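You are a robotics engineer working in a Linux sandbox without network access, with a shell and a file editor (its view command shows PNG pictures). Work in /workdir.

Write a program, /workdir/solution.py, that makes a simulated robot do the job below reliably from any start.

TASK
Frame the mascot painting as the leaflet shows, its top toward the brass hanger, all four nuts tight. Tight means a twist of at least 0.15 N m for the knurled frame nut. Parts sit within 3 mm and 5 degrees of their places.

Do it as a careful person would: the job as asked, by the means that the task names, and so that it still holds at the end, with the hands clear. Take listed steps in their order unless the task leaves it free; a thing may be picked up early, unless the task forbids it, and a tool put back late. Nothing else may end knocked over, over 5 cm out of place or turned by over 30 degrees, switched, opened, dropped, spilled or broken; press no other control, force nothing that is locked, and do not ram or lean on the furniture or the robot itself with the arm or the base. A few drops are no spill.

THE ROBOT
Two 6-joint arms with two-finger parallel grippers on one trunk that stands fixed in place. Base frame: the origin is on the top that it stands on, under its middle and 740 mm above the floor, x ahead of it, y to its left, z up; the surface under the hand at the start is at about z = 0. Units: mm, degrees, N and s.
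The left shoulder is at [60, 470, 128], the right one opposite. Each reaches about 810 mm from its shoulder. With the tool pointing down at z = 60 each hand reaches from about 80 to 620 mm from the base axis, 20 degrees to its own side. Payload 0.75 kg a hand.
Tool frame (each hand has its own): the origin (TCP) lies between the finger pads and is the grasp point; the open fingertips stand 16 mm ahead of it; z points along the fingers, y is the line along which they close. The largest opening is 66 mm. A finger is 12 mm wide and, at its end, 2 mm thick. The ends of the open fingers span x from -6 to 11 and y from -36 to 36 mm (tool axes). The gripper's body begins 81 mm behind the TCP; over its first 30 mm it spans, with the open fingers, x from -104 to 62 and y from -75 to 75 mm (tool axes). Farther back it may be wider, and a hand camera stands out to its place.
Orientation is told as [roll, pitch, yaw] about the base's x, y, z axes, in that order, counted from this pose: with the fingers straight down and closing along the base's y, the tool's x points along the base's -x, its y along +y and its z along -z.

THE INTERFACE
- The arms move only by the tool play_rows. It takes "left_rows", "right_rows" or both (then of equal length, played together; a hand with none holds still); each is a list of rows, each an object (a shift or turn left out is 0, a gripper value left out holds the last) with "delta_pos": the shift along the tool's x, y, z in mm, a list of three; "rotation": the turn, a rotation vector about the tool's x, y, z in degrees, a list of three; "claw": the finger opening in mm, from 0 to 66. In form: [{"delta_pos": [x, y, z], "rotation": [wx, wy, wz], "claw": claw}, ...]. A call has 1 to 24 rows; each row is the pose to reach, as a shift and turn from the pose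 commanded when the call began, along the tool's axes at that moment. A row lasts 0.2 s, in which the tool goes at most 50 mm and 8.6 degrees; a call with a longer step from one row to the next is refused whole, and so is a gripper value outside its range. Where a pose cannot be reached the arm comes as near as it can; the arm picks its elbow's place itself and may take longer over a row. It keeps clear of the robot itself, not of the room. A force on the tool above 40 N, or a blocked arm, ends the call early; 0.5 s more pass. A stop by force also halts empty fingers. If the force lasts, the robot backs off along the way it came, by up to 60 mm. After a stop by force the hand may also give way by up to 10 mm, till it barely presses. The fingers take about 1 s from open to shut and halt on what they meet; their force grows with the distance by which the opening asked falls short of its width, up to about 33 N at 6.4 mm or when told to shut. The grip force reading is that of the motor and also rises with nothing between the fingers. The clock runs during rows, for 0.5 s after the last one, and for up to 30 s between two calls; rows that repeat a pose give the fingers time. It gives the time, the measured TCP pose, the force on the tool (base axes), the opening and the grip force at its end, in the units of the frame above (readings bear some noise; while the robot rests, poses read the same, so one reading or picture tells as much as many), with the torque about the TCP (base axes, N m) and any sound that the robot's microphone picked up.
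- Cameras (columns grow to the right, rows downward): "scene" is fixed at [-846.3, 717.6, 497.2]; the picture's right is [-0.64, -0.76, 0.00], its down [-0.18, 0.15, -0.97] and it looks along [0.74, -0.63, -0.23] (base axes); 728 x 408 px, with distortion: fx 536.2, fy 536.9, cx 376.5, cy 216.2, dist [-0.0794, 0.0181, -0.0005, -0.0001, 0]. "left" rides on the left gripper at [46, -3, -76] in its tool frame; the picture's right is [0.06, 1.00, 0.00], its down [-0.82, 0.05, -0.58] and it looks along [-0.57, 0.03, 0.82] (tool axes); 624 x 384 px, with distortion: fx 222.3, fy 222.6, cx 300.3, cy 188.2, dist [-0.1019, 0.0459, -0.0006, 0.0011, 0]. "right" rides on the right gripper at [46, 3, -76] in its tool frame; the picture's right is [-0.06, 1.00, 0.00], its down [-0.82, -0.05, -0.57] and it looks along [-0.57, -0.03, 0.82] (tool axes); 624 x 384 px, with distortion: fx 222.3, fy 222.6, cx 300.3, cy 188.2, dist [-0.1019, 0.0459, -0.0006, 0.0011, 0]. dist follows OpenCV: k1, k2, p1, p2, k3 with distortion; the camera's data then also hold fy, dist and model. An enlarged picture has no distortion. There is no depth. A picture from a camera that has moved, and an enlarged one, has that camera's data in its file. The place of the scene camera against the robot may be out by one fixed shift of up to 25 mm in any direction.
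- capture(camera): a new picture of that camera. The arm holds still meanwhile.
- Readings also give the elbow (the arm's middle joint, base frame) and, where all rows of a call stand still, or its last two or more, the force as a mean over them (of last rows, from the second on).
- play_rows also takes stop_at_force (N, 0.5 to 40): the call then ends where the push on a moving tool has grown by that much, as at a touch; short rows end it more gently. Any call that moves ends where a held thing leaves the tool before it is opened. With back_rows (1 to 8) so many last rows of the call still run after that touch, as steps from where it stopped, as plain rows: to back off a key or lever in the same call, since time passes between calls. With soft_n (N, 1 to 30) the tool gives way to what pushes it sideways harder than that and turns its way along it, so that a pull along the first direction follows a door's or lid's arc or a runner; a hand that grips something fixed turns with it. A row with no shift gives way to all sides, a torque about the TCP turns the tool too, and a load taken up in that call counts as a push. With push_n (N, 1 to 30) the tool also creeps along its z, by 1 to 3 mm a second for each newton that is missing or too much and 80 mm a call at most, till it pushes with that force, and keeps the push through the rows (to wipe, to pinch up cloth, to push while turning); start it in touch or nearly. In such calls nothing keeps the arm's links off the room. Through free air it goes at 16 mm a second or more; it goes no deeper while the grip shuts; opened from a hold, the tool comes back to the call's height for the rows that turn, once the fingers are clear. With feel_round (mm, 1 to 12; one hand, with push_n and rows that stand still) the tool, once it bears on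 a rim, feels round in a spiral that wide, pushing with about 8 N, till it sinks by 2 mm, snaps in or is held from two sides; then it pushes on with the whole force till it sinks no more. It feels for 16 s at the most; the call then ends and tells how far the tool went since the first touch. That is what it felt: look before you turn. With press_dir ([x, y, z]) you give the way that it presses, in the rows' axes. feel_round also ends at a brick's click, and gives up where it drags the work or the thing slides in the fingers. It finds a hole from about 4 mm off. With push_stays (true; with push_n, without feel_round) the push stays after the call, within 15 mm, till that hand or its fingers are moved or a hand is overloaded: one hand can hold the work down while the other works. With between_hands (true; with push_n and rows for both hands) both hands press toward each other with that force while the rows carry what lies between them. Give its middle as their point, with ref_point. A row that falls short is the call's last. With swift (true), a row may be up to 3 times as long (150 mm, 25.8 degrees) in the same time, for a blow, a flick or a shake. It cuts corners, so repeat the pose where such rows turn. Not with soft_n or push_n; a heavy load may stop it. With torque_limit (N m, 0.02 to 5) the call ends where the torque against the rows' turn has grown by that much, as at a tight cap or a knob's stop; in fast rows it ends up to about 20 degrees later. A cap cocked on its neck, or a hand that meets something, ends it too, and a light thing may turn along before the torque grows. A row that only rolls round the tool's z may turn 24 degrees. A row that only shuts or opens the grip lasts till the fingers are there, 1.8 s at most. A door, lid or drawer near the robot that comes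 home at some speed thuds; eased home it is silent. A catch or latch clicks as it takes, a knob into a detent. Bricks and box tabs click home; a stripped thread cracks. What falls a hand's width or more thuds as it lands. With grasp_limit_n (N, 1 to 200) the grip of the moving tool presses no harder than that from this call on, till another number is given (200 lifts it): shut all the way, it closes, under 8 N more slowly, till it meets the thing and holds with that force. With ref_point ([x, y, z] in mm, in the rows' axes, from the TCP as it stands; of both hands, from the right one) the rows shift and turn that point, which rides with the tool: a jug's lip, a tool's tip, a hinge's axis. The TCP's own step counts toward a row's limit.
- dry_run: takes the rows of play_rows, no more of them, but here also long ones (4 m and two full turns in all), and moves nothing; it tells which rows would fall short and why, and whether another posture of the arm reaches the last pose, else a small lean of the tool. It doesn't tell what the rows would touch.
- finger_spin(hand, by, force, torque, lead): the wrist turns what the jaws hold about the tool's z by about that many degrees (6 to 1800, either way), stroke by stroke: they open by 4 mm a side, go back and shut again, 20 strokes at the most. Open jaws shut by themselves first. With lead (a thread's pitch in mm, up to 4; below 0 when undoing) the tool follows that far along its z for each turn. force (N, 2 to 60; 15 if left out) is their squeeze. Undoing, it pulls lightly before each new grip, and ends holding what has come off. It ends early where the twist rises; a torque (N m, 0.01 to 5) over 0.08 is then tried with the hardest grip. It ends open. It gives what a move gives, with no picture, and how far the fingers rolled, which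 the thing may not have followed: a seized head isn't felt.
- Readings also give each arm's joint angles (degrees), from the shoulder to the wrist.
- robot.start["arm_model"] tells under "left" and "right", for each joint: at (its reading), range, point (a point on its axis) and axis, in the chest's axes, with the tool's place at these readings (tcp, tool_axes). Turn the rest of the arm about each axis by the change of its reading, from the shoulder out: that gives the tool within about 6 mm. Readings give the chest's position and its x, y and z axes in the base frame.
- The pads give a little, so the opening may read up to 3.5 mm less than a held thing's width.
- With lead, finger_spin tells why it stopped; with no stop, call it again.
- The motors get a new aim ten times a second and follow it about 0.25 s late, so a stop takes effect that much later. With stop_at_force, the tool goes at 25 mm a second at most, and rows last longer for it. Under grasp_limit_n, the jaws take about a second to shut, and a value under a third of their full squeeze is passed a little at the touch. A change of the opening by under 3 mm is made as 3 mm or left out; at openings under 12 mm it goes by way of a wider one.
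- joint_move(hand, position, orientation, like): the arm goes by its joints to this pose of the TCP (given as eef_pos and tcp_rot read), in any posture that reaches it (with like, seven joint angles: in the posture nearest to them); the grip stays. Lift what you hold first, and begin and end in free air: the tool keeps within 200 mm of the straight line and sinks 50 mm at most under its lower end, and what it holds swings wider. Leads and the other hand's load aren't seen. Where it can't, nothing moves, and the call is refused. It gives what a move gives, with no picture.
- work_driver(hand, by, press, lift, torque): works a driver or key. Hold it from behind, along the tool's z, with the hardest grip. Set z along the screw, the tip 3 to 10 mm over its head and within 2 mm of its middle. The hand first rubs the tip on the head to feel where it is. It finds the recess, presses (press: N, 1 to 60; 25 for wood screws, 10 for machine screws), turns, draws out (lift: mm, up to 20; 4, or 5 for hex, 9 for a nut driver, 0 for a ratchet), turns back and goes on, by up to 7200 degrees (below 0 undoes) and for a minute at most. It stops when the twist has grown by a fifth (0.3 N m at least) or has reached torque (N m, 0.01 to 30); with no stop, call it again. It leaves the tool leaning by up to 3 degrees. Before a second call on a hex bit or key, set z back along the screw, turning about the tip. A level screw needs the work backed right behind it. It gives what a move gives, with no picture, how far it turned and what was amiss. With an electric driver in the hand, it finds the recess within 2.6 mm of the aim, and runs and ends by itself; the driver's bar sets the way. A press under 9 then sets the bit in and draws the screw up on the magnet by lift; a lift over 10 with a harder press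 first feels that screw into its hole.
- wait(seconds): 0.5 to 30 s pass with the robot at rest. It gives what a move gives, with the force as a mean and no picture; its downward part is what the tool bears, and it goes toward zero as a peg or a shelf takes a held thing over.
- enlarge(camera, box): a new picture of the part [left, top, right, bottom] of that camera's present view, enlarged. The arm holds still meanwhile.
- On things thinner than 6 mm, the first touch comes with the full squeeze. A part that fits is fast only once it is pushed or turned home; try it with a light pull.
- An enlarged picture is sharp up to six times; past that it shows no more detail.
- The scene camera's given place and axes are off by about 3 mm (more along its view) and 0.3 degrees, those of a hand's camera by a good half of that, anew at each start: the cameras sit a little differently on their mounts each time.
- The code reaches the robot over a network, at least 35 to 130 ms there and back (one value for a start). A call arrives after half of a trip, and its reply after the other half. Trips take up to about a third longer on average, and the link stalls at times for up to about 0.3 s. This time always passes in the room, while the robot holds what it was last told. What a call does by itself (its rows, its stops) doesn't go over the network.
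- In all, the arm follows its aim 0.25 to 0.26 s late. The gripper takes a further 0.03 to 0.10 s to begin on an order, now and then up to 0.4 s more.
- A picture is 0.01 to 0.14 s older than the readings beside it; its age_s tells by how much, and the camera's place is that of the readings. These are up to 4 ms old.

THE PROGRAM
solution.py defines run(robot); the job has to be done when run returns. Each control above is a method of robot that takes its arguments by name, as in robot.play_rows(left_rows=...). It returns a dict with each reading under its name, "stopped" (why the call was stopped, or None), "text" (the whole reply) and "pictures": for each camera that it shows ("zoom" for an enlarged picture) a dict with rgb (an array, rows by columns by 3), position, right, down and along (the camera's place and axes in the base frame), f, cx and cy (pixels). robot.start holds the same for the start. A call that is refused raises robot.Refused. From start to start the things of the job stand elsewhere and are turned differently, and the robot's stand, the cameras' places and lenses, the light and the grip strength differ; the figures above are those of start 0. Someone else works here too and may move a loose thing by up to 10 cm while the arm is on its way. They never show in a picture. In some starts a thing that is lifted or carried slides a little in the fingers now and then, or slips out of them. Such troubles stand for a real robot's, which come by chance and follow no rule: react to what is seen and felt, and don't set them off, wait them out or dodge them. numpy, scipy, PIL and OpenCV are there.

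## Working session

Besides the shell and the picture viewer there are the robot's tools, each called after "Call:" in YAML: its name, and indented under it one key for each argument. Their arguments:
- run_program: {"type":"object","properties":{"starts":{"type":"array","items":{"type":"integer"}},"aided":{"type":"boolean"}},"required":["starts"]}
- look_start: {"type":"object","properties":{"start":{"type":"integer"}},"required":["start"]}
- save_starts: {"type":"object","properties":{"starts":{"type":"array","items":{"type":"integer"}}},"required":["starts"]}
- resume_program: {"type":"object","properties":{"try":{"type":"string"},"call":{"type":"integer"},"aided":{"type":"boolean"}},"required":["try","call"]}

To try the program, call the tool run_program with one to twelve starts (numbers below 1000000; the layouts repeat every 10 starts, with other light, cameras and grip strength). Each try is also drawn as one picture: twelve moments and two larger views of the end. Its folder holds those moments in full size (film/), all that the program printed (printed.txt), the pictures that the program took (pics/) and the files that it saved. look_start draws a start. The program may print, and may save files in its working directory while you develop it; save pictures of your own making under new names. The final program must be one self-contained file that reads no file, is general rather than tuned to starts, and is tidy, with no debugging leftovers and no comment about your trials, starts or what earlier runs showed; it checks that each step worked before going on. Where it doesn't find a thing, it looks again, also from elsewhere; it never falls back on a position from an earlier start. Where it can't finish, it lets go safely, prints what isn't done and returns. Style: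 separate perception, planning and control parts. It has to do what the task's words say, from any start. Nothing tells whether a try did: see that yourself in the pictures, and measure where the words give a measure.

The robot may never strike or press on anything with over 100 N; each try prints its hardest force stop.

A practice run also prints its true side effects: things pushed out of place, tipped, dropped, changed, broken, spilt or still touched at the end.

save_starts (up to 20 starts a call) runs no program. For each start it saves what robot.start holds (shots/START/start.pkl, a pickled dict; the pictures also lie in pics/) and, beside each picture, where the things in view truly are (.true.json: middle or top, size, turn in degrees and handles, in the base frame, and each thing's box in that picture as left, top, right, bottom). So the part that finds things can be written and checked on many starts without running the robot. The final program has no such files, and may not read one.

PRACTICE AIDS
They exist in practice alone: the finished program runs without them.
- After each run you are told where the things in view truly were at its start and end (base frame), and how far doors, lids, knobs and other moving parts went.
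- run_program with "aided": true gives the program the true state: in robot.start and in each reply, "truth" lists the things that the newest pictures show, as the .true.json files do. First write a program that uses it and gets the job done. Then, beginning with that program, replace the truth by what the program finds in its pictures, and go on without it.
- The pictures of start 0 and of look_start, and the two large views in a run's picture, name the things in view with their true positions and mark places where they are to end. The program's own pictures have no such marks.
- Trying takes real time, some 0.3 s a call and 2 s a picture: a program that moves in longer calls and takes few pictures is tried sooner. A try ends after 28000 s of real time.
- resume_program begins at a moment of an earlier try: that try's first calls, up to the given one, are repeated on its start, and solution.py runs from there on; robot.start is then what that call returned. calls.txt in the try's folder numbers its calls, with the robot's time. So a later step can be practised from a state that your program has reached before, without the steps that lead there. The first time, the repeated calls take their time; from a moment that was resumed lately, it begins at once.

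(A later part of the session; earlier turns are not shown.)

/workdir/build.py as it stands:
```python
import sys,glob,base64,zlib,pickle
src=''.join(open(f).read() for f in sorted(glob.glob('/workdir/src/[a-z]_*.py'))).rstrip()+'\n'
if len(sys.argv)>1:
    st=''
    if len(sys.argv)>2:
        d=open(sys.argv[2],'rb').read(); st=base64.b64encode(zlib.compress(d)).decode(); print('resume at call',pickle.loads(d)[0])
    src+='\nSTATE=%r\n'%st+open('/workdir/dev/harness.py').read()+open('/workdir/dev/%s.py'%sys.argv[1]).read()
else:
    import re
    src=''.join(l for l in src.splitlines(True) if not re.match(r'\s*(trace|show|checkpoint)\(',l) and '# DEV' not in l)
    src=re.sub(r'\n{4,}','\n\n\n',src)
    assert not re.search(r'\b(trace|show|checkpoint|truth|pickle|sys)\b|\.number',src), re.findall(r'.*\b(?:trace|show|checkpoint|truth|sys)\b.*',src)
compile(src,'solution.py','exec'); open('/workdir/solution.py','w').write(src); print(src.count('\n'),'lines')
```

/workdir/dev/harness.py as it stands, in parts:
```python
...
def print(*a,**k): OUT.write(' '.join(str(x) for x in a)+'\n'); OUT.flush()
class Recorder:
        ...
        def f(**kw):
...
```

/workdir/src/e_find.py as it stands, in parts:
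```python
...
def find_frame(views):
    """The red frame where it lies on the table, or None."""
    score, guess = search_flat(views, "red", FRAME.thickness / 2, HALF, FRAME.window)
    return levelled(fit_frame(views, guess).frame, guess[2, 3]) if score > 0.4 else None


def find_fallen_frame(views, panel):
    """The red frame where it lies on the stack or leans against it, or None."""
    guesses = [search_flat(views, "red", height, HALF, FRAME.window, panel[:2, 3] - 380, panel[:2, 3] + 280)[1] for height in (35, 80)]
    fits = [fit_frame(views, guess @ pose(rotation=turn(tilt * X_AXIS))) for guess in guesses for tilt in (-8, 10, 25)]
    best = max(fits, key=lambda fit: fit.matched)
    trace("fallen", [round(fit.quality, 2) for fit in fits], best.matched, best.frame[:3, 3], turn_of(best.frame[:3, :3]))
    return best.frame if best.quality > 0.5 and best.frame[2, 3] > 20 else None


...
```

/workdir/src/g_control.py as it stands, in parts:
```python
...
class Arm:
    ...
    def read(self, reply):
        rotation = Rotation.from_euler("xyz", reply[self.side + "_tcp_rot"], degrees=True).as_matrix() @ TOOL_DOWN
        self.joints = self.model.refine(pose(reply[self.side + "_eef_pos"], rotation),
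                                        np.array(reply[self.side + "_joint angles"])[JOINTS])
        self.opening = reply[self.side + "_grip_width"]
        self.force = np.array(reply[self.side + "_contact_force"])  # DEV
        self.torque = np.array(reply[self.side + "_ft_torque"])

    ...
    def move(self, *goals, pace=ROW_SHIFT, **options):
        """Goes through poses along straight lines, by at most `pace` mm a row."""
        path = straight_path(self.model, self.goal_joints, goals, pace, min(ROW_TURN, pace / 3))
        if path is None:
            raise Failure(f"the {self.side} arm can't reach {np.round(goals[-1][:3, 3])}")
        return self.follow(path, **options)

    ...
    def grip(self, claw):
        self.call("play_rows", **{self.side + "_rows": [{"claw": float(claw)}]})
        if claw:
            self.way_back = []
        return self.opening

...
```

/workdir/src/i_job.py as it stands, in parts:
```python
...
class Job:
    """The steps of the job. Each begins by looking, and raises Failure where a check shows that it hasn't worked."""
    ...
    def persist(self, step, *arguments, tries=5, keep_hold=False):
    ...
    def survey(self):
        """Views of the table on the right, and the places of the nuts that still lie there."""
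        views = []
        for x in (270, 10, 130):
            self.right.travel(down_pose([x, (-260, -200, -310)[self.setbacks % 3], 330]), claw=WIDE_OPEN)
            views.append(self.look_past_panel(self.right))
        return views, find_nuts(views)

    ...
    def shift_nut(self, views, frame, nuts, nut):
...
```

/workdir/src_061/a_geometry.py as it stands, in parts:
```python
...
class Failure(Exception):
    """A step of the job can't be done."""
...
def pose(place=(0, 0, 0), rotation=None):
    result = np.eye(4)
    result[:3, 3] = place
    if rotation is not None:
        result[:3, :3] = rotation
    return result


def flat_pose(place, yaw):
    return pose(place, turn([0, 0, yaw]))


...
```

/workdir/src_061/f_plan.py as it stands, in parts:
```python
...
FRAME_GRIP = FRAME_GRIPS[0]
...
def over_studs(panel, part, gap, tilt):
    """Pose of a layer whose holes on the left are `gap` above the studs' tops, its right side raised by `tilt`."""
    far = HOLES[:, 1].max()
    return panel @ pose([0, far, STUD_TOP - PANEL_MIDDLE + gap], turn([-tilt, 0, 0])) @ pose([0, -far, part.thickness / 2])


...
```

View /workdir/t.png

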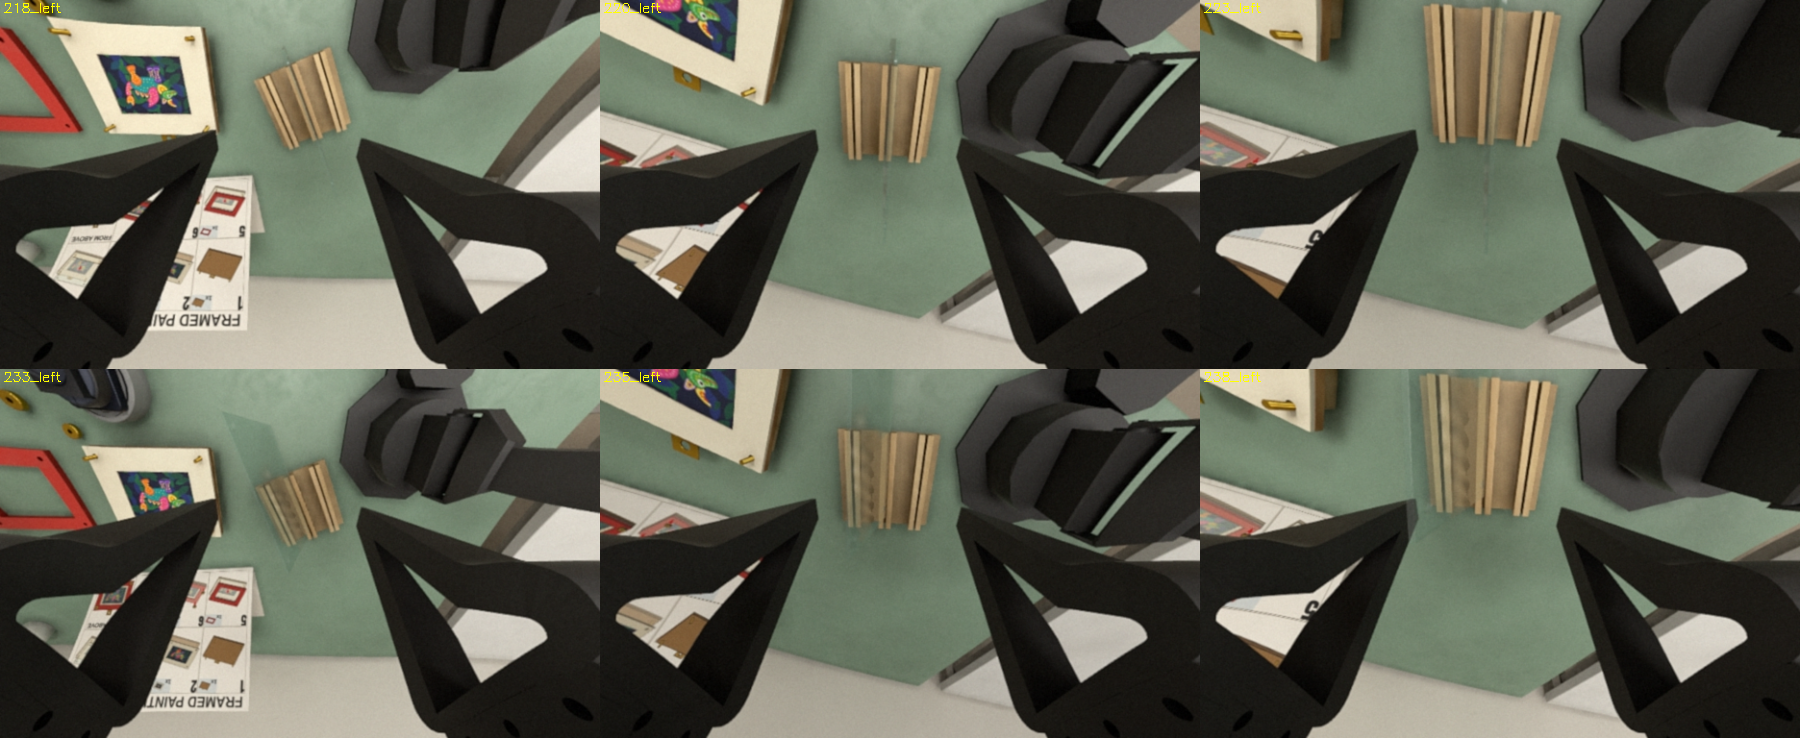

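```bash
cd /workdir && cat > dev/x15.py <<'E'
DROPS=[(-20,10,10,0),(12,-100,30,5),(30,-160,30,15),(0,-200,30,10),(-15,-65,25,6)]
def experiment(job):
    views,nuts=job.survey(); nuts=nuts[:4]; nut=max(nuts,key=lambda n:n[0]); print('NUT',nut)
    lane=rail_lane
    globals()['rail_lane']=lambda panel:(pose(nut),(28,19),0,20)
    job.shift_nut(views,find_frame(views),nuts,nut); print(job.survey()[1])
    globals()['rail_lane']=lane
    real=Job.thread_on; drops=list(DROPS)
    def thread_on(self,part,held):
        if not drops: return real(self,part,held)
        x,y,gap,yaw=drops.pop(0); print('DROP',x,y,gap,yaw)
        self.right.move(over_studs(self.panel,part,gap+8,0)@flat_pose([x,y,0],yaw)@FRAME_GRIP,pace=15)
        self.right.grip(60); raise Failure('dropped')
    Job.thread_on=thread_on
    job.persist(job.lay_frame,tries=len(DROPS)+4); print("DONE")
E
sed -i 's/\[round(fit.quality, 2) for fit in fits\]/np.array([fit.quality for fit in fits])/' src/e_find.py; python3 build.py x15 runs/061_start161/ck_pane.pkl
```

```text
resume at call 225
2461 lines
```

Call:
resume_program:
  try: "061_start161"
  call: 225
  aided: true

```text
start 161: the program ran to its end; ended at 382 s after 11 calls; force stops 0; side effects: none; picture: runs/064_start161/film.png
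truly, at the start (base frame, mm): mascot painting middle [158.0, 199.0, 86.0], turned 6.0 degrees; cream window mount middle [148.0, 294.0, 86.0], turned 6.0 degrees; clear acrylic pane middle [153.0, 246.0, 86.0], turned 6.0 degrees; red picture frame middle [226.0, -225.0, 6.0], turned -84.0 degrees; knurled frame nut middle [82.0, -130.0, 7.0], turned -73.0 degrees; knurled frame nut middle [-6.0, -217.0, 7.0], turned -60.0 degrees; knurled frame nut middle [17.0, -325.0, 7.0], turned -55.0 degrees; frame back panel middle [174.0, 50.0, 61.0], turned -90.0 degrees; leaflet middle [466.0, -65.0, 133.0], turned -81.0 degrees; slotted sheet stand middle [153.0, 245.0, 13.0], turned -84.0 degrees
truly, at the end (base frame, mm): mascot painting middle [159.0, 49.0, 54.0], turned -90.0 degrees; cream window mount middle [159.0, 49.0, 56.0], turned -90.0 degrees; clear acrylic pane middle [159.0, 49.0, 59.0], turned -90.0 degrees; red picture frame middle [225.0, -250.0, 6.0], turned -80.0 degrees; knurled frame nut middle [50.0, -55.0, 7.0], turned -91.0 degrees; knurled frame nut middle [130.0, -99.0, 7.0], turned -73.0 degrees; knurled frame nut middle [-6.0, -217.0, 7.0], turned -60.0 degrees; knurled frame nut middle [17.0, -325.0, 7.0], turned -55.0 degrees; frame back panel middle [174.0, 50.0, 61.0], turned -90.0 degrees; slotted sheet stand middle [153.0, 246.0, 13.0], turned -84.0 degrees; leaflet middle [466.0, -65.0, 133.0], turned -81.0 degrees
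```

```bash
cd /workdir && grep -v "^layer\|^stack\|^  " runs/064_start161/out.txt | cut -c1-200
```

```text
NUT [  82.  -132.     6.5]
pick right [  82.  -132.     6.5] [0. 0. 1.] 180.0 0.0 0.0
nut 3 [  82.  -132.     6.5] None
Traceback (most recent call last):
<run_path>.Failure: the nut isn't where it should be

END t 382.3 calls 236 views 4 cpu 4
```

```bash
cd /workdir && python3 - <<'E'
s=open('dev/x15.py').read()
a=s.index('    views,nuts=');b=s.index('    real=')
s=s[:a]+'''    lane=rail_lane
    def test():
        views,nuts=job.survey(); nuts=nuts[:4]; nut=max(nuts,key=lambda n:n[0]); print('NUT',nut)
        globals()['rail_lane']=lambda panel:(pose(nut),(28,19),0,20)
        job.shift_nut(views,find_frame(views),nuts,nut); print(job.survey()[1])
    job.persist(test)
    globals()['rail_lane']=lane
'''+s[b:]
open('dev/x15.py','w').write(s)
E
python3 build.py x15 runs/061_start161/ck_pane.pkl
```

```text
resume at call 225
2463 lines
```

Call:
resume_program:
  try: "061_start161"
  call: 225
  aided: true

```text
start 161: the program ran to its end; ended at 751 s after 249 calls; force stops 0; side effects: none; picture: runs/065_start161/film.png
truly, at the start (base frame, mm): mascot painting middle [158.0, 199.0, 86.0], turned 6.0 degrees; cream window mount middle [148.0, 294.0, 86.0], turned 6.0 degrees; clear acrylic pane middle [153.0, 246.0, 86.0], turned 6.0 degrees; red picture frame middle [226.0, -225.0, 6.0], turned -84.0 degrees; knurled frame nut middle [82.0, -130.0, 7.0], turned -73.0 degrees; knurled frame nut middle [-6.0, -217.0, 7.0], turned -60.0 degrees; knurled frame nut middle [17.0, -325.0, 7.0], turned -55.0 degrees; frame back panel middle [174.0, 50.0, 61.0], turned -90.0 degrees; leaflet middle [466.0, -65.0, 133.0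], turned -81.0 degrees; slotted sheet stand middle [153.0, 245.0, 13.0], turned -84.0 degrees
truly, at the end (base frame, mm): mascot painting middle [159.0, 49.0, 54.0], turned -90.0 degrees; cream window mount middle [159.0, 49.0, 56.0], turned -90.0 degrees; clear acrylic pane middle [160.0, 51.0, 59.0], turned -90.0 degrees; red picture frame middle [161.0, 50.0, 67.0], turned -90.0 degrees; knurled frame nut middle [50.0, -55.0, 7.0], turned -91.0 degrees; knurled frame nut middle [222.0, -87.0, 7.0], turned -68.0 degrees; knurled frame nut middle [-6.0, -217.0, 7.0], turned -60.0 degrees; knurled frame nut middle [17.0, -325.0, 7.0], turned -55.0 degrees; slotted sheet stand middle [153.0, 246.0, 13.0], turned -84.0 degrees; frame back panel middle [174.0, 50.0, 61.0], turned -90.0 degrees
```

```bash
cd /workdir && grep -v "^layer\|^stack\|^  " runs/065_start161/out.txt | cut -c1-200
```

```text
NUT [  82.  -132.     6.5]
pick right [  82.  -132.     6.5] [0. 0. 1.] 180.0 0.0 0.0
nut 3 [  82.  -132.     6.5] None
RETRY test the nut isn't where it should be
NUT [152.  -86.    6.5]
pick right [152.  -86.    6.5] [0. 0. 1.] -90.0 0.0 0.0
nut 7 [152.  -86.    6.5] [151.85 -85.82   7.96]
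nut 8 [151.85 -85.82   6.5 ] [152.05 -85.48   7.43]
at nut r t408 p [151.6 -83.4  18.5] dp [-0.4 -0.4  0.1] dq [ 0.   -0.02  0.01  0.11  0.13 -0.  ] F [-0.6  1.2 -0.1] M [-0.06  0.06  0.03] w 29.8
[array([224. , -86. ,   6.5]), array([ 50. , -56. ,   6.5]), array([  22. , -328. ,    6.5]), array([  -4. , -220. ,    6.5])]
frame 15 0.76 [ 0.47  0.16 -0.02  0.    0.    0.08]
frame 16 0.88 [-0.74  0.36  1.85  0.    0.    0.01]
at frame r t445 p [ 242.1 -333.3   17.6] dp [-0.5 -0.2 -1.3] dq [-0.13  0.49 -0.19  0.25  0.27 -0.07] F [ 1.7 -0.7 -2.8] M [ 0.08 -0.04 -0.03] w 46.0
locate 18 0.85 0.63 [-2.4   1.76  0.17] [ 1.46 -1.54  2.1   0.02  0.76 -0.14] [172.12  49.64] [([174.0, 50.0, 61.0], -90.0)]
DROP -20 10 10 0
RETRY lay_frame dropped
fallen truth 19 [([139.0, 58.0, 80.0], -90.0, 10, [61.0, 99.0])]
fallen [0.72 0.73 0.72 0.72 0.72 0.73] 182 [137.16  58.75  80.24] [ 0.09 10.13  0.97]
frame 21 0.85 [-0.15 -0.43  0.4  -0.29  0.39  0.28]
frame 22 0.97 [-0.12  0.47  0.13  0.39 -0.99 -0.09]
at frame r t482 p [141.9 -28.7  91.2] dp [ 1.4 -1.4 -0.1] dq [-0.26 -0.04  0.09  0.08  0.22 -0.39] F [0.9 3.1 0.1] M [-0.08  0.    0.02] w 46.0
DROP 12 -100 30 5
RETRY lay_frame dropped
fallen truth 23 [([178.0, -95.0, 47.0], -91.0, 24, [0.0, 94.0])]
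fallen [0.69 0.7  0.7  0.31 0.7  0.7 ] 187 [179.89 -94.33  44.4 ] [23.86  0.4   0.21]
frame 25 0.81 [-0.79  0.73  4.91  0.62  1.51 -0.2 ]
frame 26 0.97 [-0.42  0.4  -0.74  0.4  -1.46  0.11]
at frame r t514 p [ 179.5 -182.1   26.5] dp [ 0.7 -2.3 -0.5] dq [-0.33 -0.08  0.11 -0.44  0.33  0.24] F [-0.5  0.3  0.3] M [0.02 0.06 0.03] w 45.8
DROP 30 -160 30 15
RETRY lay_frame dropped
fallen truth 27 [([190.0, -123.0, 50.0], -79.0, 26, [0.0, 99.0])]
fallen [0.75 0.76 0.76 0.33 0.29 0.28] 205 [ 192.37 -123.45   46.6 ] [26.    2.51 11.6 ]
frame 29 0.77 [-0.92  2.16  3.1   0.44  0.48 -0.4 ]
frame 30 0.97 [-0.09  0.25  0.82  0.14  0.02  0.03]
at frame r t549 p [ 208.4 -206.6   27.1] dp [ 0.3 -0.9 -0.1] dq [ 0.03 -0.18  0.18 -0.27 -0.3   0.37] F [ 2.4  1.6 -1.2] M [-0.02  0.02  0.12] w 46.0
STOP [159.42 -80.93 145.89] stopped in row 15 (right hand): the held thing left the tool; the commanded pose is now the measured one []
RETRY lay_frame the right arm was stopped: stopped in row 15 (right hand): the held thing left the tool; the commanded pose is now the measured one
fallen truth 31 [([163.0, 5.0, 81.0], -89.0, 8, [61.0, 102.0])]
fallen [0.76 0.41 0.42 0.75 0.76 0.34] 195 [162.63   6.74  78.77] [-8.56  0.22  1.99]
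frame 33 0.83 [-0.42 -1.51  1.55  0.22  0.11 -0.13]
frame 34 0.94 [-0.21  0.39  1.2   0.51 -0.52  0.08]
at frame r t582 p [165.1 -77.  105.6] dp [ 0.2  0.4 -0.3] dq [ 0.1   0.13 -0.13 -0.23  0.04  0.23] F [ 1.1  2.2 -0.4] M [-0.04  0.07  0.08] w 46.0
DROP 0 -200 30 10
RETRY lay_frame dropped
fallen truth 35 [([170.0, -164.0, 14.0], -85.0, 4, [0.0, 28.0])]
fallen [0.68 0.68 0.68 0.18 0.21 0.17] 178 [ 171.75 -163.39   12.6 ] [ 1.9  -3.14  5.49]
shift frame [ 172.74 -163.41] 5.51 [  0. -86.] [ 172.74 -171.41] 5.51
frame 40 0.51 [-1.36  0.15  0.89  0.    0.   -0.2 ]
frame 41 0.72 [-0.17  0.07  2.12  0.    0.   -0.26]
at frame r t624 p [ 178.8 -250.2   18.2] dp [ 0.  -1.2 -1.8] dq [-0.18  0.36  0.06  0.07 -0.02 -0.18] F [-0.3 -1.5 -1.9] M [ 0.03 -0.01  0.01] w 46.0
frame 45 0.59 [-0.42  0.42  1.79  0.    0.    0.25]
frame 46 0.82 [-0.36  0.33  0.94  0.    0.   -0.08]
at frame r t644 p [ 179.7 -259.3   19.8] dp [-0.8 -0.5  0. ] dq [ 0.19  0.09 -0.11 -0.15  0.41  0.08] F [-1.1 -1.7 -0.3] M [-0.02  0.04 -0.01] w 46.0
locate 48 0.87 0.7 [-2.75  1.87 -0.16] [ 2.53 -1.14  2.72 -0.29  0.24  0.08] [172.37  49.38] [([174.0, 50.0, 61.0], -90.0)]
STOP [ 179.88 -258.01  106.52] stopped in row 4 (right hand): the held thing left the tool; the commanded pose is now the measured one []
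RETRY lay_frame the right arm was stopped: stopped in row 4 (right hand): the held thing left the tool; the commanded pose is now the measured one
fallen truth 49 [([171.0, -175.0, 14.0], -83.0, 4, [0.0, 27.0])]
fallen [0.72 0.72 0.73 0.2  0.23 0.17] 186 [ 172.42 -174.87   12.02] [ 3.5  -0.48  7.58]
frame 54 0.59 [-0.38 -0.21  2.04  0.    0.    0.39]
frame 55 0.8 [-0.57  0.1   0.92  0.    0.   -0.01]
at frame r t683 p [ 182.1 -261.1   18.6] dp [-1.2 -1.6 -1.4] dq [ 0.    0.18  0.18  0.08  0.11 -0.17] F [-0.4 -0.4 -2.4] M [ 0.06 -0.02  0.  ] w 46.0
locate 57 0.86 0.66 [-1.49  3.79  0.03] [ 1.57 -1.52  2.31 -0.11  0.66  0.02] [172.25  50.19] [([174.0, 50.0, 61.0], -90.0)]
DROP -15 -65 25 6
RETRY lay_frame dropped
fallen truth 58 [([146.0, -15.0, 84.0], -84.0, 9, [61.0, 107.0])]
fallen [0.8  0.8  0.43 0.8  0.8  0.35] 210 [144.92 -14.33  83.33] [-8.73  1.    6.91]
frame 60 0.91 [-0.33 -0.36  0.28 -0.04 -1.02 -0.21]
frame 61 0.95 [0.43 0.41 0.47 0.   0.26 0.1 ]
at frame r t718 p [155.5 -98.2 109.8] dp [ 0.3 -1.6  0.1] dq [-0.02 -0.25  0.35 -0.15 -0.08  0.2 ] F [-1.5 -2.7 -1.2] M [ 0.05 -0.1   0.03] w 46.0
low r t738 p [160.5 -37.1  91.3] dp [ 0.2  0.7 -0.5] dq [ 0.04  0.02  0.06 -0.11 -0.31  0.2 ] F [-1.2 -0.6 -2.3] M [ 0.12 -0.16 -0.05] w 27.2
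frame down r t741 p [160.3 -36.   80.2] dp [ 0.1 -0.9 -1. ] dq [-0.06 -0.01  0.23  0.04 -0.1   0.23] F [-1.4 -3.7 -3. ] M [ 0.18 -0.01  0.  ] w 27.2
seat frame [0.34 0.84 1.7  1.2 ] [([161.0, 50.0, 67.0], -90.0, 0, [61.0, 73.0])]
DONE
END t 750.9 calls 474 views 69 cpu 23
```

```bash
cd /workdir && rm -rf src_065 && cp -r src src_065 && python3 build.py && python3 lint.py; sed -n 1,32p solution.py
```

```text
2339 lines
undefined set()
long lines [(1818, 144), (2118, 144)]
"""Frames the mascot painting: painting, mount, pane and frame go over the four studs of the back
panel in the leaflet's order, and the four knurled nuts are screwed down on them.

Units are mm, degrees, N and s. A pose is a 4 x 4 matrix in the base frame.
"""
from contextlib import suppress
from copy import deepcopy
from functools import cache
from itertools import chain, islice, product

import cv2
import numpy as np
from scipy.ndimage import gaussian_filter1d
from scipy.optimize import least_squares
from scipy.spatial.transform import Rotation

# ======================================================================================
# Geometry
# ======================================================================================

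X_AXIS, Y_AXIS, UP = np.eye(3)
TOOL_DOWN = np.diag([-1.0, 1.0, -1.0])


class Failure(Exception):
    """A step of the job can't be done."""


def require(condition, complaint):
    if not condition:
        raise Failure(complaint)
```

Call:
run_program:
  starts: [172,173,174,175,176,177,178,179,180,181]

```text
start 172: the program ran to its end; ended at 1508 s after 880 calls; force stops 0; side effects: none; picture: runs/066_start172/film.png
truly, at the start (base frame, mm): mascot painting middle [177.0, 158.0, 86.0], turned 13.0 degrees; cream window mount middle [155.0, 252.0, 86.0], turned 13.0 degrees; clear acrylic pane middle [166.0, 205.0, 86.0], turned 13.0 degrees; red picture frame middle [195.0, -246.0, 6.0], turned -82.0 degrees; knurled frame nut middle [-4.0, -157.0, 7.0], turned -123.0 degrees; knurled frame nut middle [62.0, -271.0, 7.0], turned -107.0 degrees; knurled frame nut middle [-3.0, -218.0, 7.0], turned -82.0 degrees; knurled frame nut middle [74.0, -351.0, 7.0], turned -85.0 degrees; leaflet middle [468.0, -86.0, 133.0], turned -101.0 degrees; frame back panel middle [174.0, -50.0, 61.0], turned -90.0 degrees; slotted sheet stand middle [166.0, 203.0, 13.0], turned -77.0 degrees
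truly, at the end (base frame, mm): mascot painting middle [159.0, -51.0, 53.0], turned -90.0 degrees; cream window mount middle [159.0, -51.0, 56.0], turned -90.0 degrees; clear acrylic pane middle [159.0, -51.0, 59.0], turned -90.0 degrees; red picture frame middle [160.0, -50.0, 66.0], turned -90.0 degrees; knurled frame nut middle [94.0, -136.0, 79.0], turned 121.0 degrees; knurled frame nut middle [226.0, -136.0, 79.0], turned 112.0 degrees; knurled frame nut middle [226.0, 36.0, 79.0], turned 144.0 degrees; knurled frame nut middle [94.0, 36.0, 79.0], turned -111.0 degrees; slotted sheet stand middle [165.0, 209.0, 13.0], turned -77.0 degrees; frame back panel middle [174.0, -50.0, 61.0], turned -90.0 degrees
The painting is framed and all four nuts are tight.

start 173: the program ran to its end; ended at 171 s after 112 calls; force stops 0; side effects: none; picture: runs/066_start173/film.png
truly, at the start (base frame, mm): mascot painting middle [212.0, 262.0, 86.0], turned 25.0 degrees; cream window mount middle [171.0, 349.0, 86.0], turned 25.0 degrees; clear acrylic pane middle [191.0, 306.0, 86.0], turned 25.0 degrees; red picture frame middle [189.0, -243.0, 6.0], turned -87.0 degrees; knurled frame nut middle [71.0, -100.0, 7.0], turned -61.0 degrees; knurled frame nut middle [40.0, -156.0, 7.0], turned -55.0 degrees; knurled frame nut middle [7.0, -242.0, 7.0], turned -106.0 degrees; knurled frame nut middle [63.0, -269.0, 7.0], turned -107.0 degrees; slotted sheet stand middle [192.0, 304.0, 13.0], turned -65.0 degrees; frame back panel middle [174.0, 50.0, 61.0], turned -90.0 degrees; leaflet middle [480.0, 4.0, 133.0], turned -83.0 degrees
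truly, at the end (base frame, mm): mascot painting middle [219.0, 221.0, 43.0], turned 25.0 degrees; cream window mount middle [171.0, 350.0, 86.0], turned 25.0 degrees; clear acrylic pane middle [191.0, 306.0, 86.0], turned 25.0 degrees; red picture frame middle [190.0, -262.0, 6.0], turned -87.0 degrees; knurled frame nut middle [71.0, -100.0, 7.0], turned -61.0 degrees; knurled frame nut middle [40.0, -156.0, 7.0], turned -55.0 degrees; knurled frame nut middle [7.0, -242.0, 7.0], turned -106.0 degrees; knurled frame nut middle [63.0, -269.0, 7.0], turned -107.0 degrees; slotted sheet stand middle [192.0, 304.0, 13.0], turned -65.0 degrees; frame back panel middle [174.0, 50.0, 61.0], turned -90.0 degrees
Stopped, because the stand isn't where it was. Not done: the painting isn't on the studs, the mount isn't on the studs, the pane isn't on the studs, the frame isn't on the studs, 4 of the nuts aren't tight.

start 174: the program ran to its end; ended at 1573 s after 883 calls; force stops 0; side effects: none; picture: runs/066_start174/film.png
truly, at the start (base frame, mm): mascot painting middle [177.0, 211.0, 86.0], turned -9.0 degrees; cream window mount middle [193.0, 306.0, 86.0], turned -9.0 degrees; clear acrylic pane middle [185.0, 258.0, 86.0], turned -9.0 degrees; red picture frame middle [215.0, -186.0, 6.0], turned -70.0 degrees; knurled frame nut middle [56.0, -112.0, 7.0], turned -102.0 degrees; knurled frame nut middle [76.0, -179.0, 7.0], turned -96.0 degrees; knurled frame nut middle [-2.0, -222.0, 7.0], turned -123.0 degrees; knurled frame nut middle [133.0, -340.0, 7.0], turned -87.0 degrees; frame back panel middle [174.0, 50.0, 61.0], turned -90.0 degrees; leaflet middle [452.0, 186.0, 133.0], turned -76.0 degrees; slotted sheet stand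 middle [185.0, 257.0, 13.0], turned -99.0 degrees
truly, at the end (base frame, mm): mascot painting middle [158.0, 48.0, 53.0], turned -90.0 degrees; cream window mount middle [158.0, 48.0, 56.0], turned -90.0 degrees; clear acrylic pane middle [159.0, 48.0, 59.0], turned -90.0 degrees; red picture frame middle [159.0, 48.0, 66.0], turned -90.0 degrees; knurled frame nut middle [93.0, -37.0, 79.0], turned 2.0 degrees; knurled frame nut middle [93.0, 135.0, 79.0], turned 59.0 degrees; knurled frame nut middle [225.0, -37.0, 79.0], turned 97.0 degrees; knurled frame nut middle [225.0, 135.0, 79.0], turned 50.0 degrees; slotted sheet stand middle [185.0, 260.0, 13.0], turned -99.0 degrees; frame back panel middle [173.0, 49.0, 61.0], turned -90.0 degrees; leaflet middle [452.0, 186.0, 133.0], turned -76.0 degrees
The painting is framed and all four nuts are tight.

start 175: the program ran to its end; ended at 1436 s after 850 calls; force stops 0; side effects: none; picture: runs/066_start175/film.png
truly, at the start (base frame, mm): mascot painting middle [230.0, 214.0, 86.0], turned 17.0 degrees; cream window mount middle [202.0, 306.0, 86.0], turned 17.0 degrees; clear acrylic pane middle [216.0, 260.0, 86.0], turned 17.0 degrees; red picture frame middle [214.0, -181.0, 6.0], turned -77.0 degrees; knurled frame nut middle [74.0, -52.0, 7.0], turned -125.0 degrees; knurled frame nut middle [-31.0, -121.0, 7.0], turned -102.0 degrees; knurled frame nut middle [19.0, -174.0, 7.0], turned -125.0 degrees; knurled frame nut middle [45.0, -287.0, 7.0], turned -55.0 degrees; frame back panel middle [174.0, 50.0, 61.0], turned -90.0 degrees; leaflet middle [475.0, 43.0, 133.0], turned -96.0 degrees; slotted sheet stand middle [217.0, 258.0, 13.0], turned -73.0 degrees
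truly, at the end (base frame, mm): mascot painting middle [160.0, 48.0, 53.0], turned -90.0 degrees; cream window mount middle [160.0, 48.0, 56.0], turned -90.0 degrees; clear acrylic pane middle [160.0, 49.0, 59.0], turned -90.0 degrees; red picture frame middle [160.0, 50.0, 66.0], turned -90.0 degrees; knurled frame nut middle [94.0, -36.0, 79.0], turned -6.0 degrees; knurled frame nut middle [95.0, 136.0, 79.0], turned 49.0 degrees; knurled frame nut middle [227.0, 135.0, 79.0], turned 75.0 degrees; knurled frame nut middle [226.0, -37.0, 79.0], turned 170.0 degrees; slotted sheet stand middle [216.0, 259.0, 13.0], turned -73.0 degrees; frame back panel middle [174.0, 49.0, 61.0], turned -90.0 degrees
The painting is framed and all four nuts are tight.

start 176: the program ran to its end; ended at 1584 s after 945 calls; force stops 0; side effects: none; picture: runs/066_start176/film.png
truly, at the start (base frame, mm): mascot painting middle [107.0, 195.0, 86.0], turned -30.0 degrees; cream window mount middle [155.0, 278.0, 86.0], turned -30.0 degrees; clear acrylic pane middle [131.0, 236.0, 86.0], turned -30.0 degrees; red picture frame middle [270.0, -335.0, 6.0], turned -97.0 degrees; knurled frame nut middle [169.0, -161.0, 7.0], turned -65.0 degrees; knurled frame nut middle [67.0, -172.0, 7.0], turned -116.0 degrees; knurled frame nut middle [130.0, -314.0, 7.0], turned -96.0 degrees; knurled frame nut middle [137.0, -374.0, 7.0], turned -61.0 degrees; leaflet middle [403.0, 65.0, 133.0], turned -86.0 degrees; frame back panel middle [174.0, -50.0, 61.0], turned -90.0 degrees; slotted sheet stand middle [130.0, 235.0, 13.0], turned -120.0 degrees
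truly, at the end (base frame, mm): mascot painting middle [160.0, -51.0, 53.0], turned -90.0 degrees; cream window mount middle [160.0, -51.0, 56.0], turned -90.0 degrees; clear acrylic pane middle [160.0, -51.0, 59.0], turned -90.0 degrees; red picture frame middle [160.0, -51.0, 66.0], turned -90.0 degrees; knurled frame nut middle [94.0, 36.0, 79.0], turned 82.0 degrees; knurled frame nut middle [226.0, 35.0, 79.0], turned 161.0 degrees; knurled frame nut middle [94.0, -136.0, 79.0], turned 111.0 degrees; knurled frame nut middle [226.0, -137.0, 79.0], turned 26.0 degrees; slotted sheet stand middle [131.0, 236.0, 13.0], turned -120.0 degrees; frame back panel middle [174.0, -50.0, 61.0], turned -90.0 degrees; leaflet middle [403.0, 65.0, 133.0], turned -86.0 degrees
The painting is framed and all four nuts are tight.

start 177: the program ran to its end; ended at 365 s after 221 calls; force stops 0; side effects: none; picture: runs/066_start177/film.png
truly, at the start (base frame, mm): mascot painting middle [160.0, 207.0, 86.0], turned 31.0 degrees; cream window mount middle [111.0, 290.0, 86.0], turned 31.0 degrees; clear acrylic pane middle [136.0, 248.0, 86.0], turned 31.0 degrees; red picture frame middle [206.0, -265.0, 6.0], turned -93.0 degrees; knurled frame nut middle [34.0, -114.0, 7.0], turned -63.0 degrees; knurled frame nut middle [80.0, -226.0, 7.0], turned -93.0 degrees; knurled frame nut middle [87.0, -295.0, 7.0], turned -60.0 degrees; knurled frame nut middle [-8.0, -341.0, 7.0], turned -111.0 degrees; leaflet middle [435.0, -65.0, 133.0], turned -84.0 degrees; frame back panel middle [174.0, -50.0, 61.0], turned -90.0 degrees; slotted sheet stand middle [136.0, 247.0, 13.0], turned -59.0 degrees
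truly, at the end (base frame, mm): mascot painting middle [160.0, -50.0, 54.0], turned -90.0 degrees; cream window mount middle [160.0, -50.0, 56.0], turned -90.0 degrees; clear acrylic pane middle [157.0, -67.0, 73.0], turned -91.0 degrees; red picture frame middle [247.0, -345.0, 6.0], turned -81.0 degrees; knurled frame nut middle [34.0, -114.0, 7.0], turned -63.0 degrees; knurled frame nut middle [80.0, -226.0, 7.0], turned -93.0 degrees; knurled frame nut middle [87.0, -295.0, 7.0], turned -60.0 degrees; knurled frame nut middle [-8.0, -341.0, 7.0], turned -111.0 degrees; slotted sheet stand middle [133.0, 250.0, 13.0], turned -59.0 degrees; frame back panel middle [174.0, -51.0, 61.0], turned -90.0 degrees; leaflet middle [435.0, -65.0, 133.0], turned -84.0 degrees
Stopped, because the pane has slipped out of the hand. Not done: the pane isn't on the studs, the frame isn't on the studs, 4 of the nuts aren't tight.

start 178: the program ran to its end; ended at 1566 s after 1062 calls; force stops 0; side effects: none; picture: runs/066_start178/film.png
truly, at the start (base frame, mm): mascot painting middle [129.0, 222.0, 86.0], turned 5.0 degrees; cream window mount middle [121.0, 318.0, 86.0], turned 5.0 degrees; clear acrylic pane middle [125.0, 270.0, 86.0], turned 5.0 degrees; red picture frame middle [205.0, -176.0, 6.0], turned -87.0 degrees; knurled frame nut middle [76.0, -33.0, 7.0], turned -95.0 degrees; knurled frame nut middle [28.0, -83.0, 7.0], turned -82.0 degrees; knurled frame nut middle [13.0, -257.0, 7.0], turned -64.0 degrees; knurled frame nut middle [-7.0, -307.0, 7.0], turned -80.0 degrees; slotted sheet stand middle [125.0, 268.0, 13.0], turned -85.0 degrees; frame back panel middle [174.0, 50.0, 61.0], turned -90.0 degrees
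truly, at the end (base frame, mm): mascot painting middle [159.0, 50.0, 53.0], turned -90.0 degrees; cream window mount middle [159.0, 49.0, 56.0], turned -90.0 degrees; clear acrylic pane middle [159.0, 50.0, 59.0], turned -90.0 degrees; red picture frame middle [159.0, 50.0, 66.0], turned -90.0 degrees; knurled frame nut middle [93.0, 136.0, 79.0], turned -44.0 degrees; knurled frame nut middle [93.0, -36.0, 79.0], turned 3.0 degrees; knurled frame nut middle [225.0, 137.0, 79.0], turned 123.0 degrees; knurled frame nut middle [225.0, -35.0, 79.0], turned -167.0 degrees; slotted sheet stand middle [125.0, 272.0, 13.0], turned -86.0 degrees; frame back panel middle [173.0, 50.0, 61.0], turned -90.0 degrees
The painting is framed and all four nuts are tight.

start 179: the program ran to its end; ended at 1556 s after 891 calls; force stops 0; side effects: none; picture: runs/066_start179/film.png
truly, at the start (base frame, mm): mascot painting middle [189.0, 135.0, 86.0], turned -19.0 degrees; cream window mount middle [221.0, 226.0, 86.0], turned -19.0 degrees; clear acrylic pane middle [205.0, 180.0, 86.0], turned -19.0 degrees; red picture frame middle [193.0, -262.0, 6.0], turned -73.0 degrees; knurled frame nut middle [21.0, -136.0, 7.0], turned -84.0 degrees; knurled frame nut middle [-20.0, -219.0, 7.0], turned -76.0 degrees; knurled frame nut middle [-6.0, -345.0, 7.0], turned -96.0 degrees; knurled frame nut middle [45.0, -305.0, 7.0], turned -74.0 degrees; leaflet middle [494.0, -48.0, 133.0], turned -92.0 degrees; frame back panel middle [174.0, -50.0, 61.0], turned -90.0 degrees; slotted sheet stand middle [204.0, 179.0, 13.0], turned -109.0 degrees
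truly, at the end (base frame, mm): mascot painting middle [161.0, -50.0, 53.0], turned -90.0 degrees; cream window mount middle [161.0, -50.0, 56.0], turned -90.0 degrees; clear acrylic pane middle [161.0, -50.0, 59.0], turned -90.0 degrees; red picture frame middle [161.0, -50.0, 66.0], turned -90.0 degrees; knurled frame nut middle [227.0, -135.0, 79.0], turned 148.0 degrees; knurled frame nut middle [227.0, 37.0, 79.0], turned 158.0 degrees; knurled frame nut middle [95.0, -135.0, 79.0], turned 37.0 degrees; knurled frame nut middle [95.0, 37.0, 79.0], turned 129.0 degrees; slotted sheet stand middle [205.0, 182.0, 13.0], turned -109.0 degrees; frame back panel middle [175.0, -49.0, 61.0], turned -90.0 degrees
The painting is framed and all four nuts are tight.

start 180: the program ran to its end; ended at 1580 s after 911 calls; force stops 0; side effects: none; picture: runs/066_start180/film.png
truly, at the start (base frame, mm): mascot painting middle [204.0, 187.0, 86.0], turned -6.0 degrees; cream window mount middle [214.0, 283.0, 86.0], turned -6.0 degrees; clear acrylic pane middle [209.0, 235.0, 86.0], turned -6.0 degrees; red picture frame middle [196.0, -274.0, 6.0], turned -99.0 degrees; knurled frame nut middle [46.0, -143.0, 7.0], turned -97.0 degrees; knurled frame nut middle [39.0, -243.0, 7.0], turned -65.0 degrees; knurled frame nut middle [43.0, -319.0, 7.0], turned -82.0 degrees; knurled frame nut middle [-24.0, -274.0, 7.0], turned -81.0 degrees; leaflet middle [424.0, -130.0, 133.0], turned -85.0 degrees; slotted sheet stand middle [209.0, 233.0, 13.0], turned -96.0 degrees; frame back panel middle [174.0, -50.0, 61.0], turned -90.0 degrees
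truly, at the end (base frame, mm): mascot painting middle [159.0, -51.0, 53.0], turned -90.0 degrees; cream window mount middle [159.0, -51.0, 56.0], turned -90.0 degrees; clear acrylic pane middle [159.0, -51.0, 59.0], turned -90.0 degrees; red picture frame middle [160.0, -49.0, 66.0], turned -90.0 degrees; knurled frame nut middle [225.0, -136.0, 79.0], turned 115.0 degrees; knurled frame nut middle [93.0, -135.0, 79.0], turned 165.0 degrees; knurled frame nut middle [94.0, 37.0, 79.0], turned -1.0 degrees; knurled frame nut middle [226.0, 36.0, 79.0], turned 143.0 degrees; slotted sheet stand middle [209.0, 234.0, 13.0], turned -96.0 degrees; frame back panel middle [173.0, -50.0, 61.0], turned -90.0 degrees; leaflet middle [424.0, -130.0, 133.0], turned -85.0 degrees
The painting is framed and all four nuts are tight.

start 181: the program ran to its end; ended at 1472 s after 888 calls; force stops 0; side effects: none; picture: runs/066_start181/film.png
truly, at the start (base frame, mm): mascot painting middle [158.0, 199.0, 86.0], turned 6.0 degrees; cream window mount middle [148.0, 294.0, 86.0], turned 6.0 degrees; clear acrylic pane middle [153.0, 246.0, 86.0], turned 6.0 degrees; red picture frame middle [226.0, -225.0, 6.0], turned -84.0 degrees; knurled frame nut middle [82.0, -130.0, 7.0], turned -73.0 degrees; knurled frame nut middle [-6.0, -217.0, 7.0], turned -60.0 degrees; knurled frame nut middle [17.0, -325.0, 7.0], turned -55.0 degrees; slotted sheet stand middle [153.0, 245.0, 13.0], turned -84.0 degrees; frame back panel middle [174.0, 50.0, 61.0], turned -90.0 degrees; leaflet middle [466.0, -65.0, 133.0], turned -81.0 degrees
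truly, at the end (base frame, mm): mascot painting middle [160.0, 49.0, 53.0], turned -90.0 degrees; cream window mount middle [160.0, 49.0, 56.0], turned -90.0 degrees; clear acrylic pane middle [160.0, 49.0, 59.0], turned -90.0 degrees; red picture frame middle [160.0, 50.0, 66.0], turned -90.0 degrees; knurled frame nut middle [226.0, 136.0, 79.0], turned -4.0 degrees; knurled frame nut middle [95.0, -36.0, 79.0], turned 38.0 degrees; knurled frame nut middle [227.0, -36.0, 79.0], turned 156.0 degrees; knurled frame nut middle [94.0, 136.0, 79.0], turned -128.0 degrees; slotted sheet stand middle [153.0, 248.0, 13.0], turned -84.0 degrees; frame back panel middle [174.0, 50.0, 61.0], turned -90.0 degrees
The painting is framed and all four nuts are tight.
```

```bash
cd /workdir && grep -n -i "stop\|left the" runs/066_start173/calls.txt runs/066_start177/calls.txt | cut -c1-220 | head; tail -22 runs/066_start177/calls.txt | cut -c1-120; tail -32 runs/066_start173/calls.txt | head -14 | cut -c1-120; python3 - <<'E'
import glob,cv2,numpy as np
ims=[]
for s,idx in ((173,(-10,-8,-7)),(177,(-4,-3,-2,-1))):
    fs=sorted(glob.glob('runs/066_start%d/pics/*.png'%s),key=lambda f:int(f.split('/')[-1].split('_')[0]))
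    for i in idx:
        im=cv2.resize(cv2.imread(fs[i]),(600,369)); cv2.putText(im,'%d '%s+fs[i].split('/')[-1],(3,14),0,.5,(0,255,255)); ims.append(im)
    ims.append(cv2.resize(cv2.imread(sorted(glob.glob('runs/066_start%d/film/*.png'%s))[-1]),(600,369)))
cv2.imwrite('t.png',np.vstack([np.hstack(ims[i:i+3]) for i in (0,3,6)]))
E
```

```text
200 317.2 s play_rows
201 322.1 s play_rows
202 324.5 s play_rows
203 328.9 s play_rows
204 331.3 s play_rows
205 333.4 s play_rows
206 335.0 s play_rows
207 336.2 s play_rows
208 338.1 s play_rows
209 340.5 s play_rows
210 344.5 s play_rows
211 346.2 s play_rows
212 347.4 s play_rows
213 348.2 s joint_move
214 349.4 s play_rows
215 350.5 s play_rows
216 351.7 s play_rows
217 355.5 s play_rows
218 356.7 s play_rows
219 359.0 s play_rows
220 364.4 s play_rows
221 365.4 s play_rows
81 119.3 s play_rows
82 119.5 s capture
83 121.2 s play_rows
84 123.6 s play_rows
85 123.7 s capture
86 126.2 s play_rows
87 127.4 s play_rows
88 130.0 s play_rows
89 133.4 s play_rows
90 134.2 s joint_move
91 135.5 s play_rows
92 137.5 s play_rows
93 139.0 s play_rows
94 139.1 s capture
```

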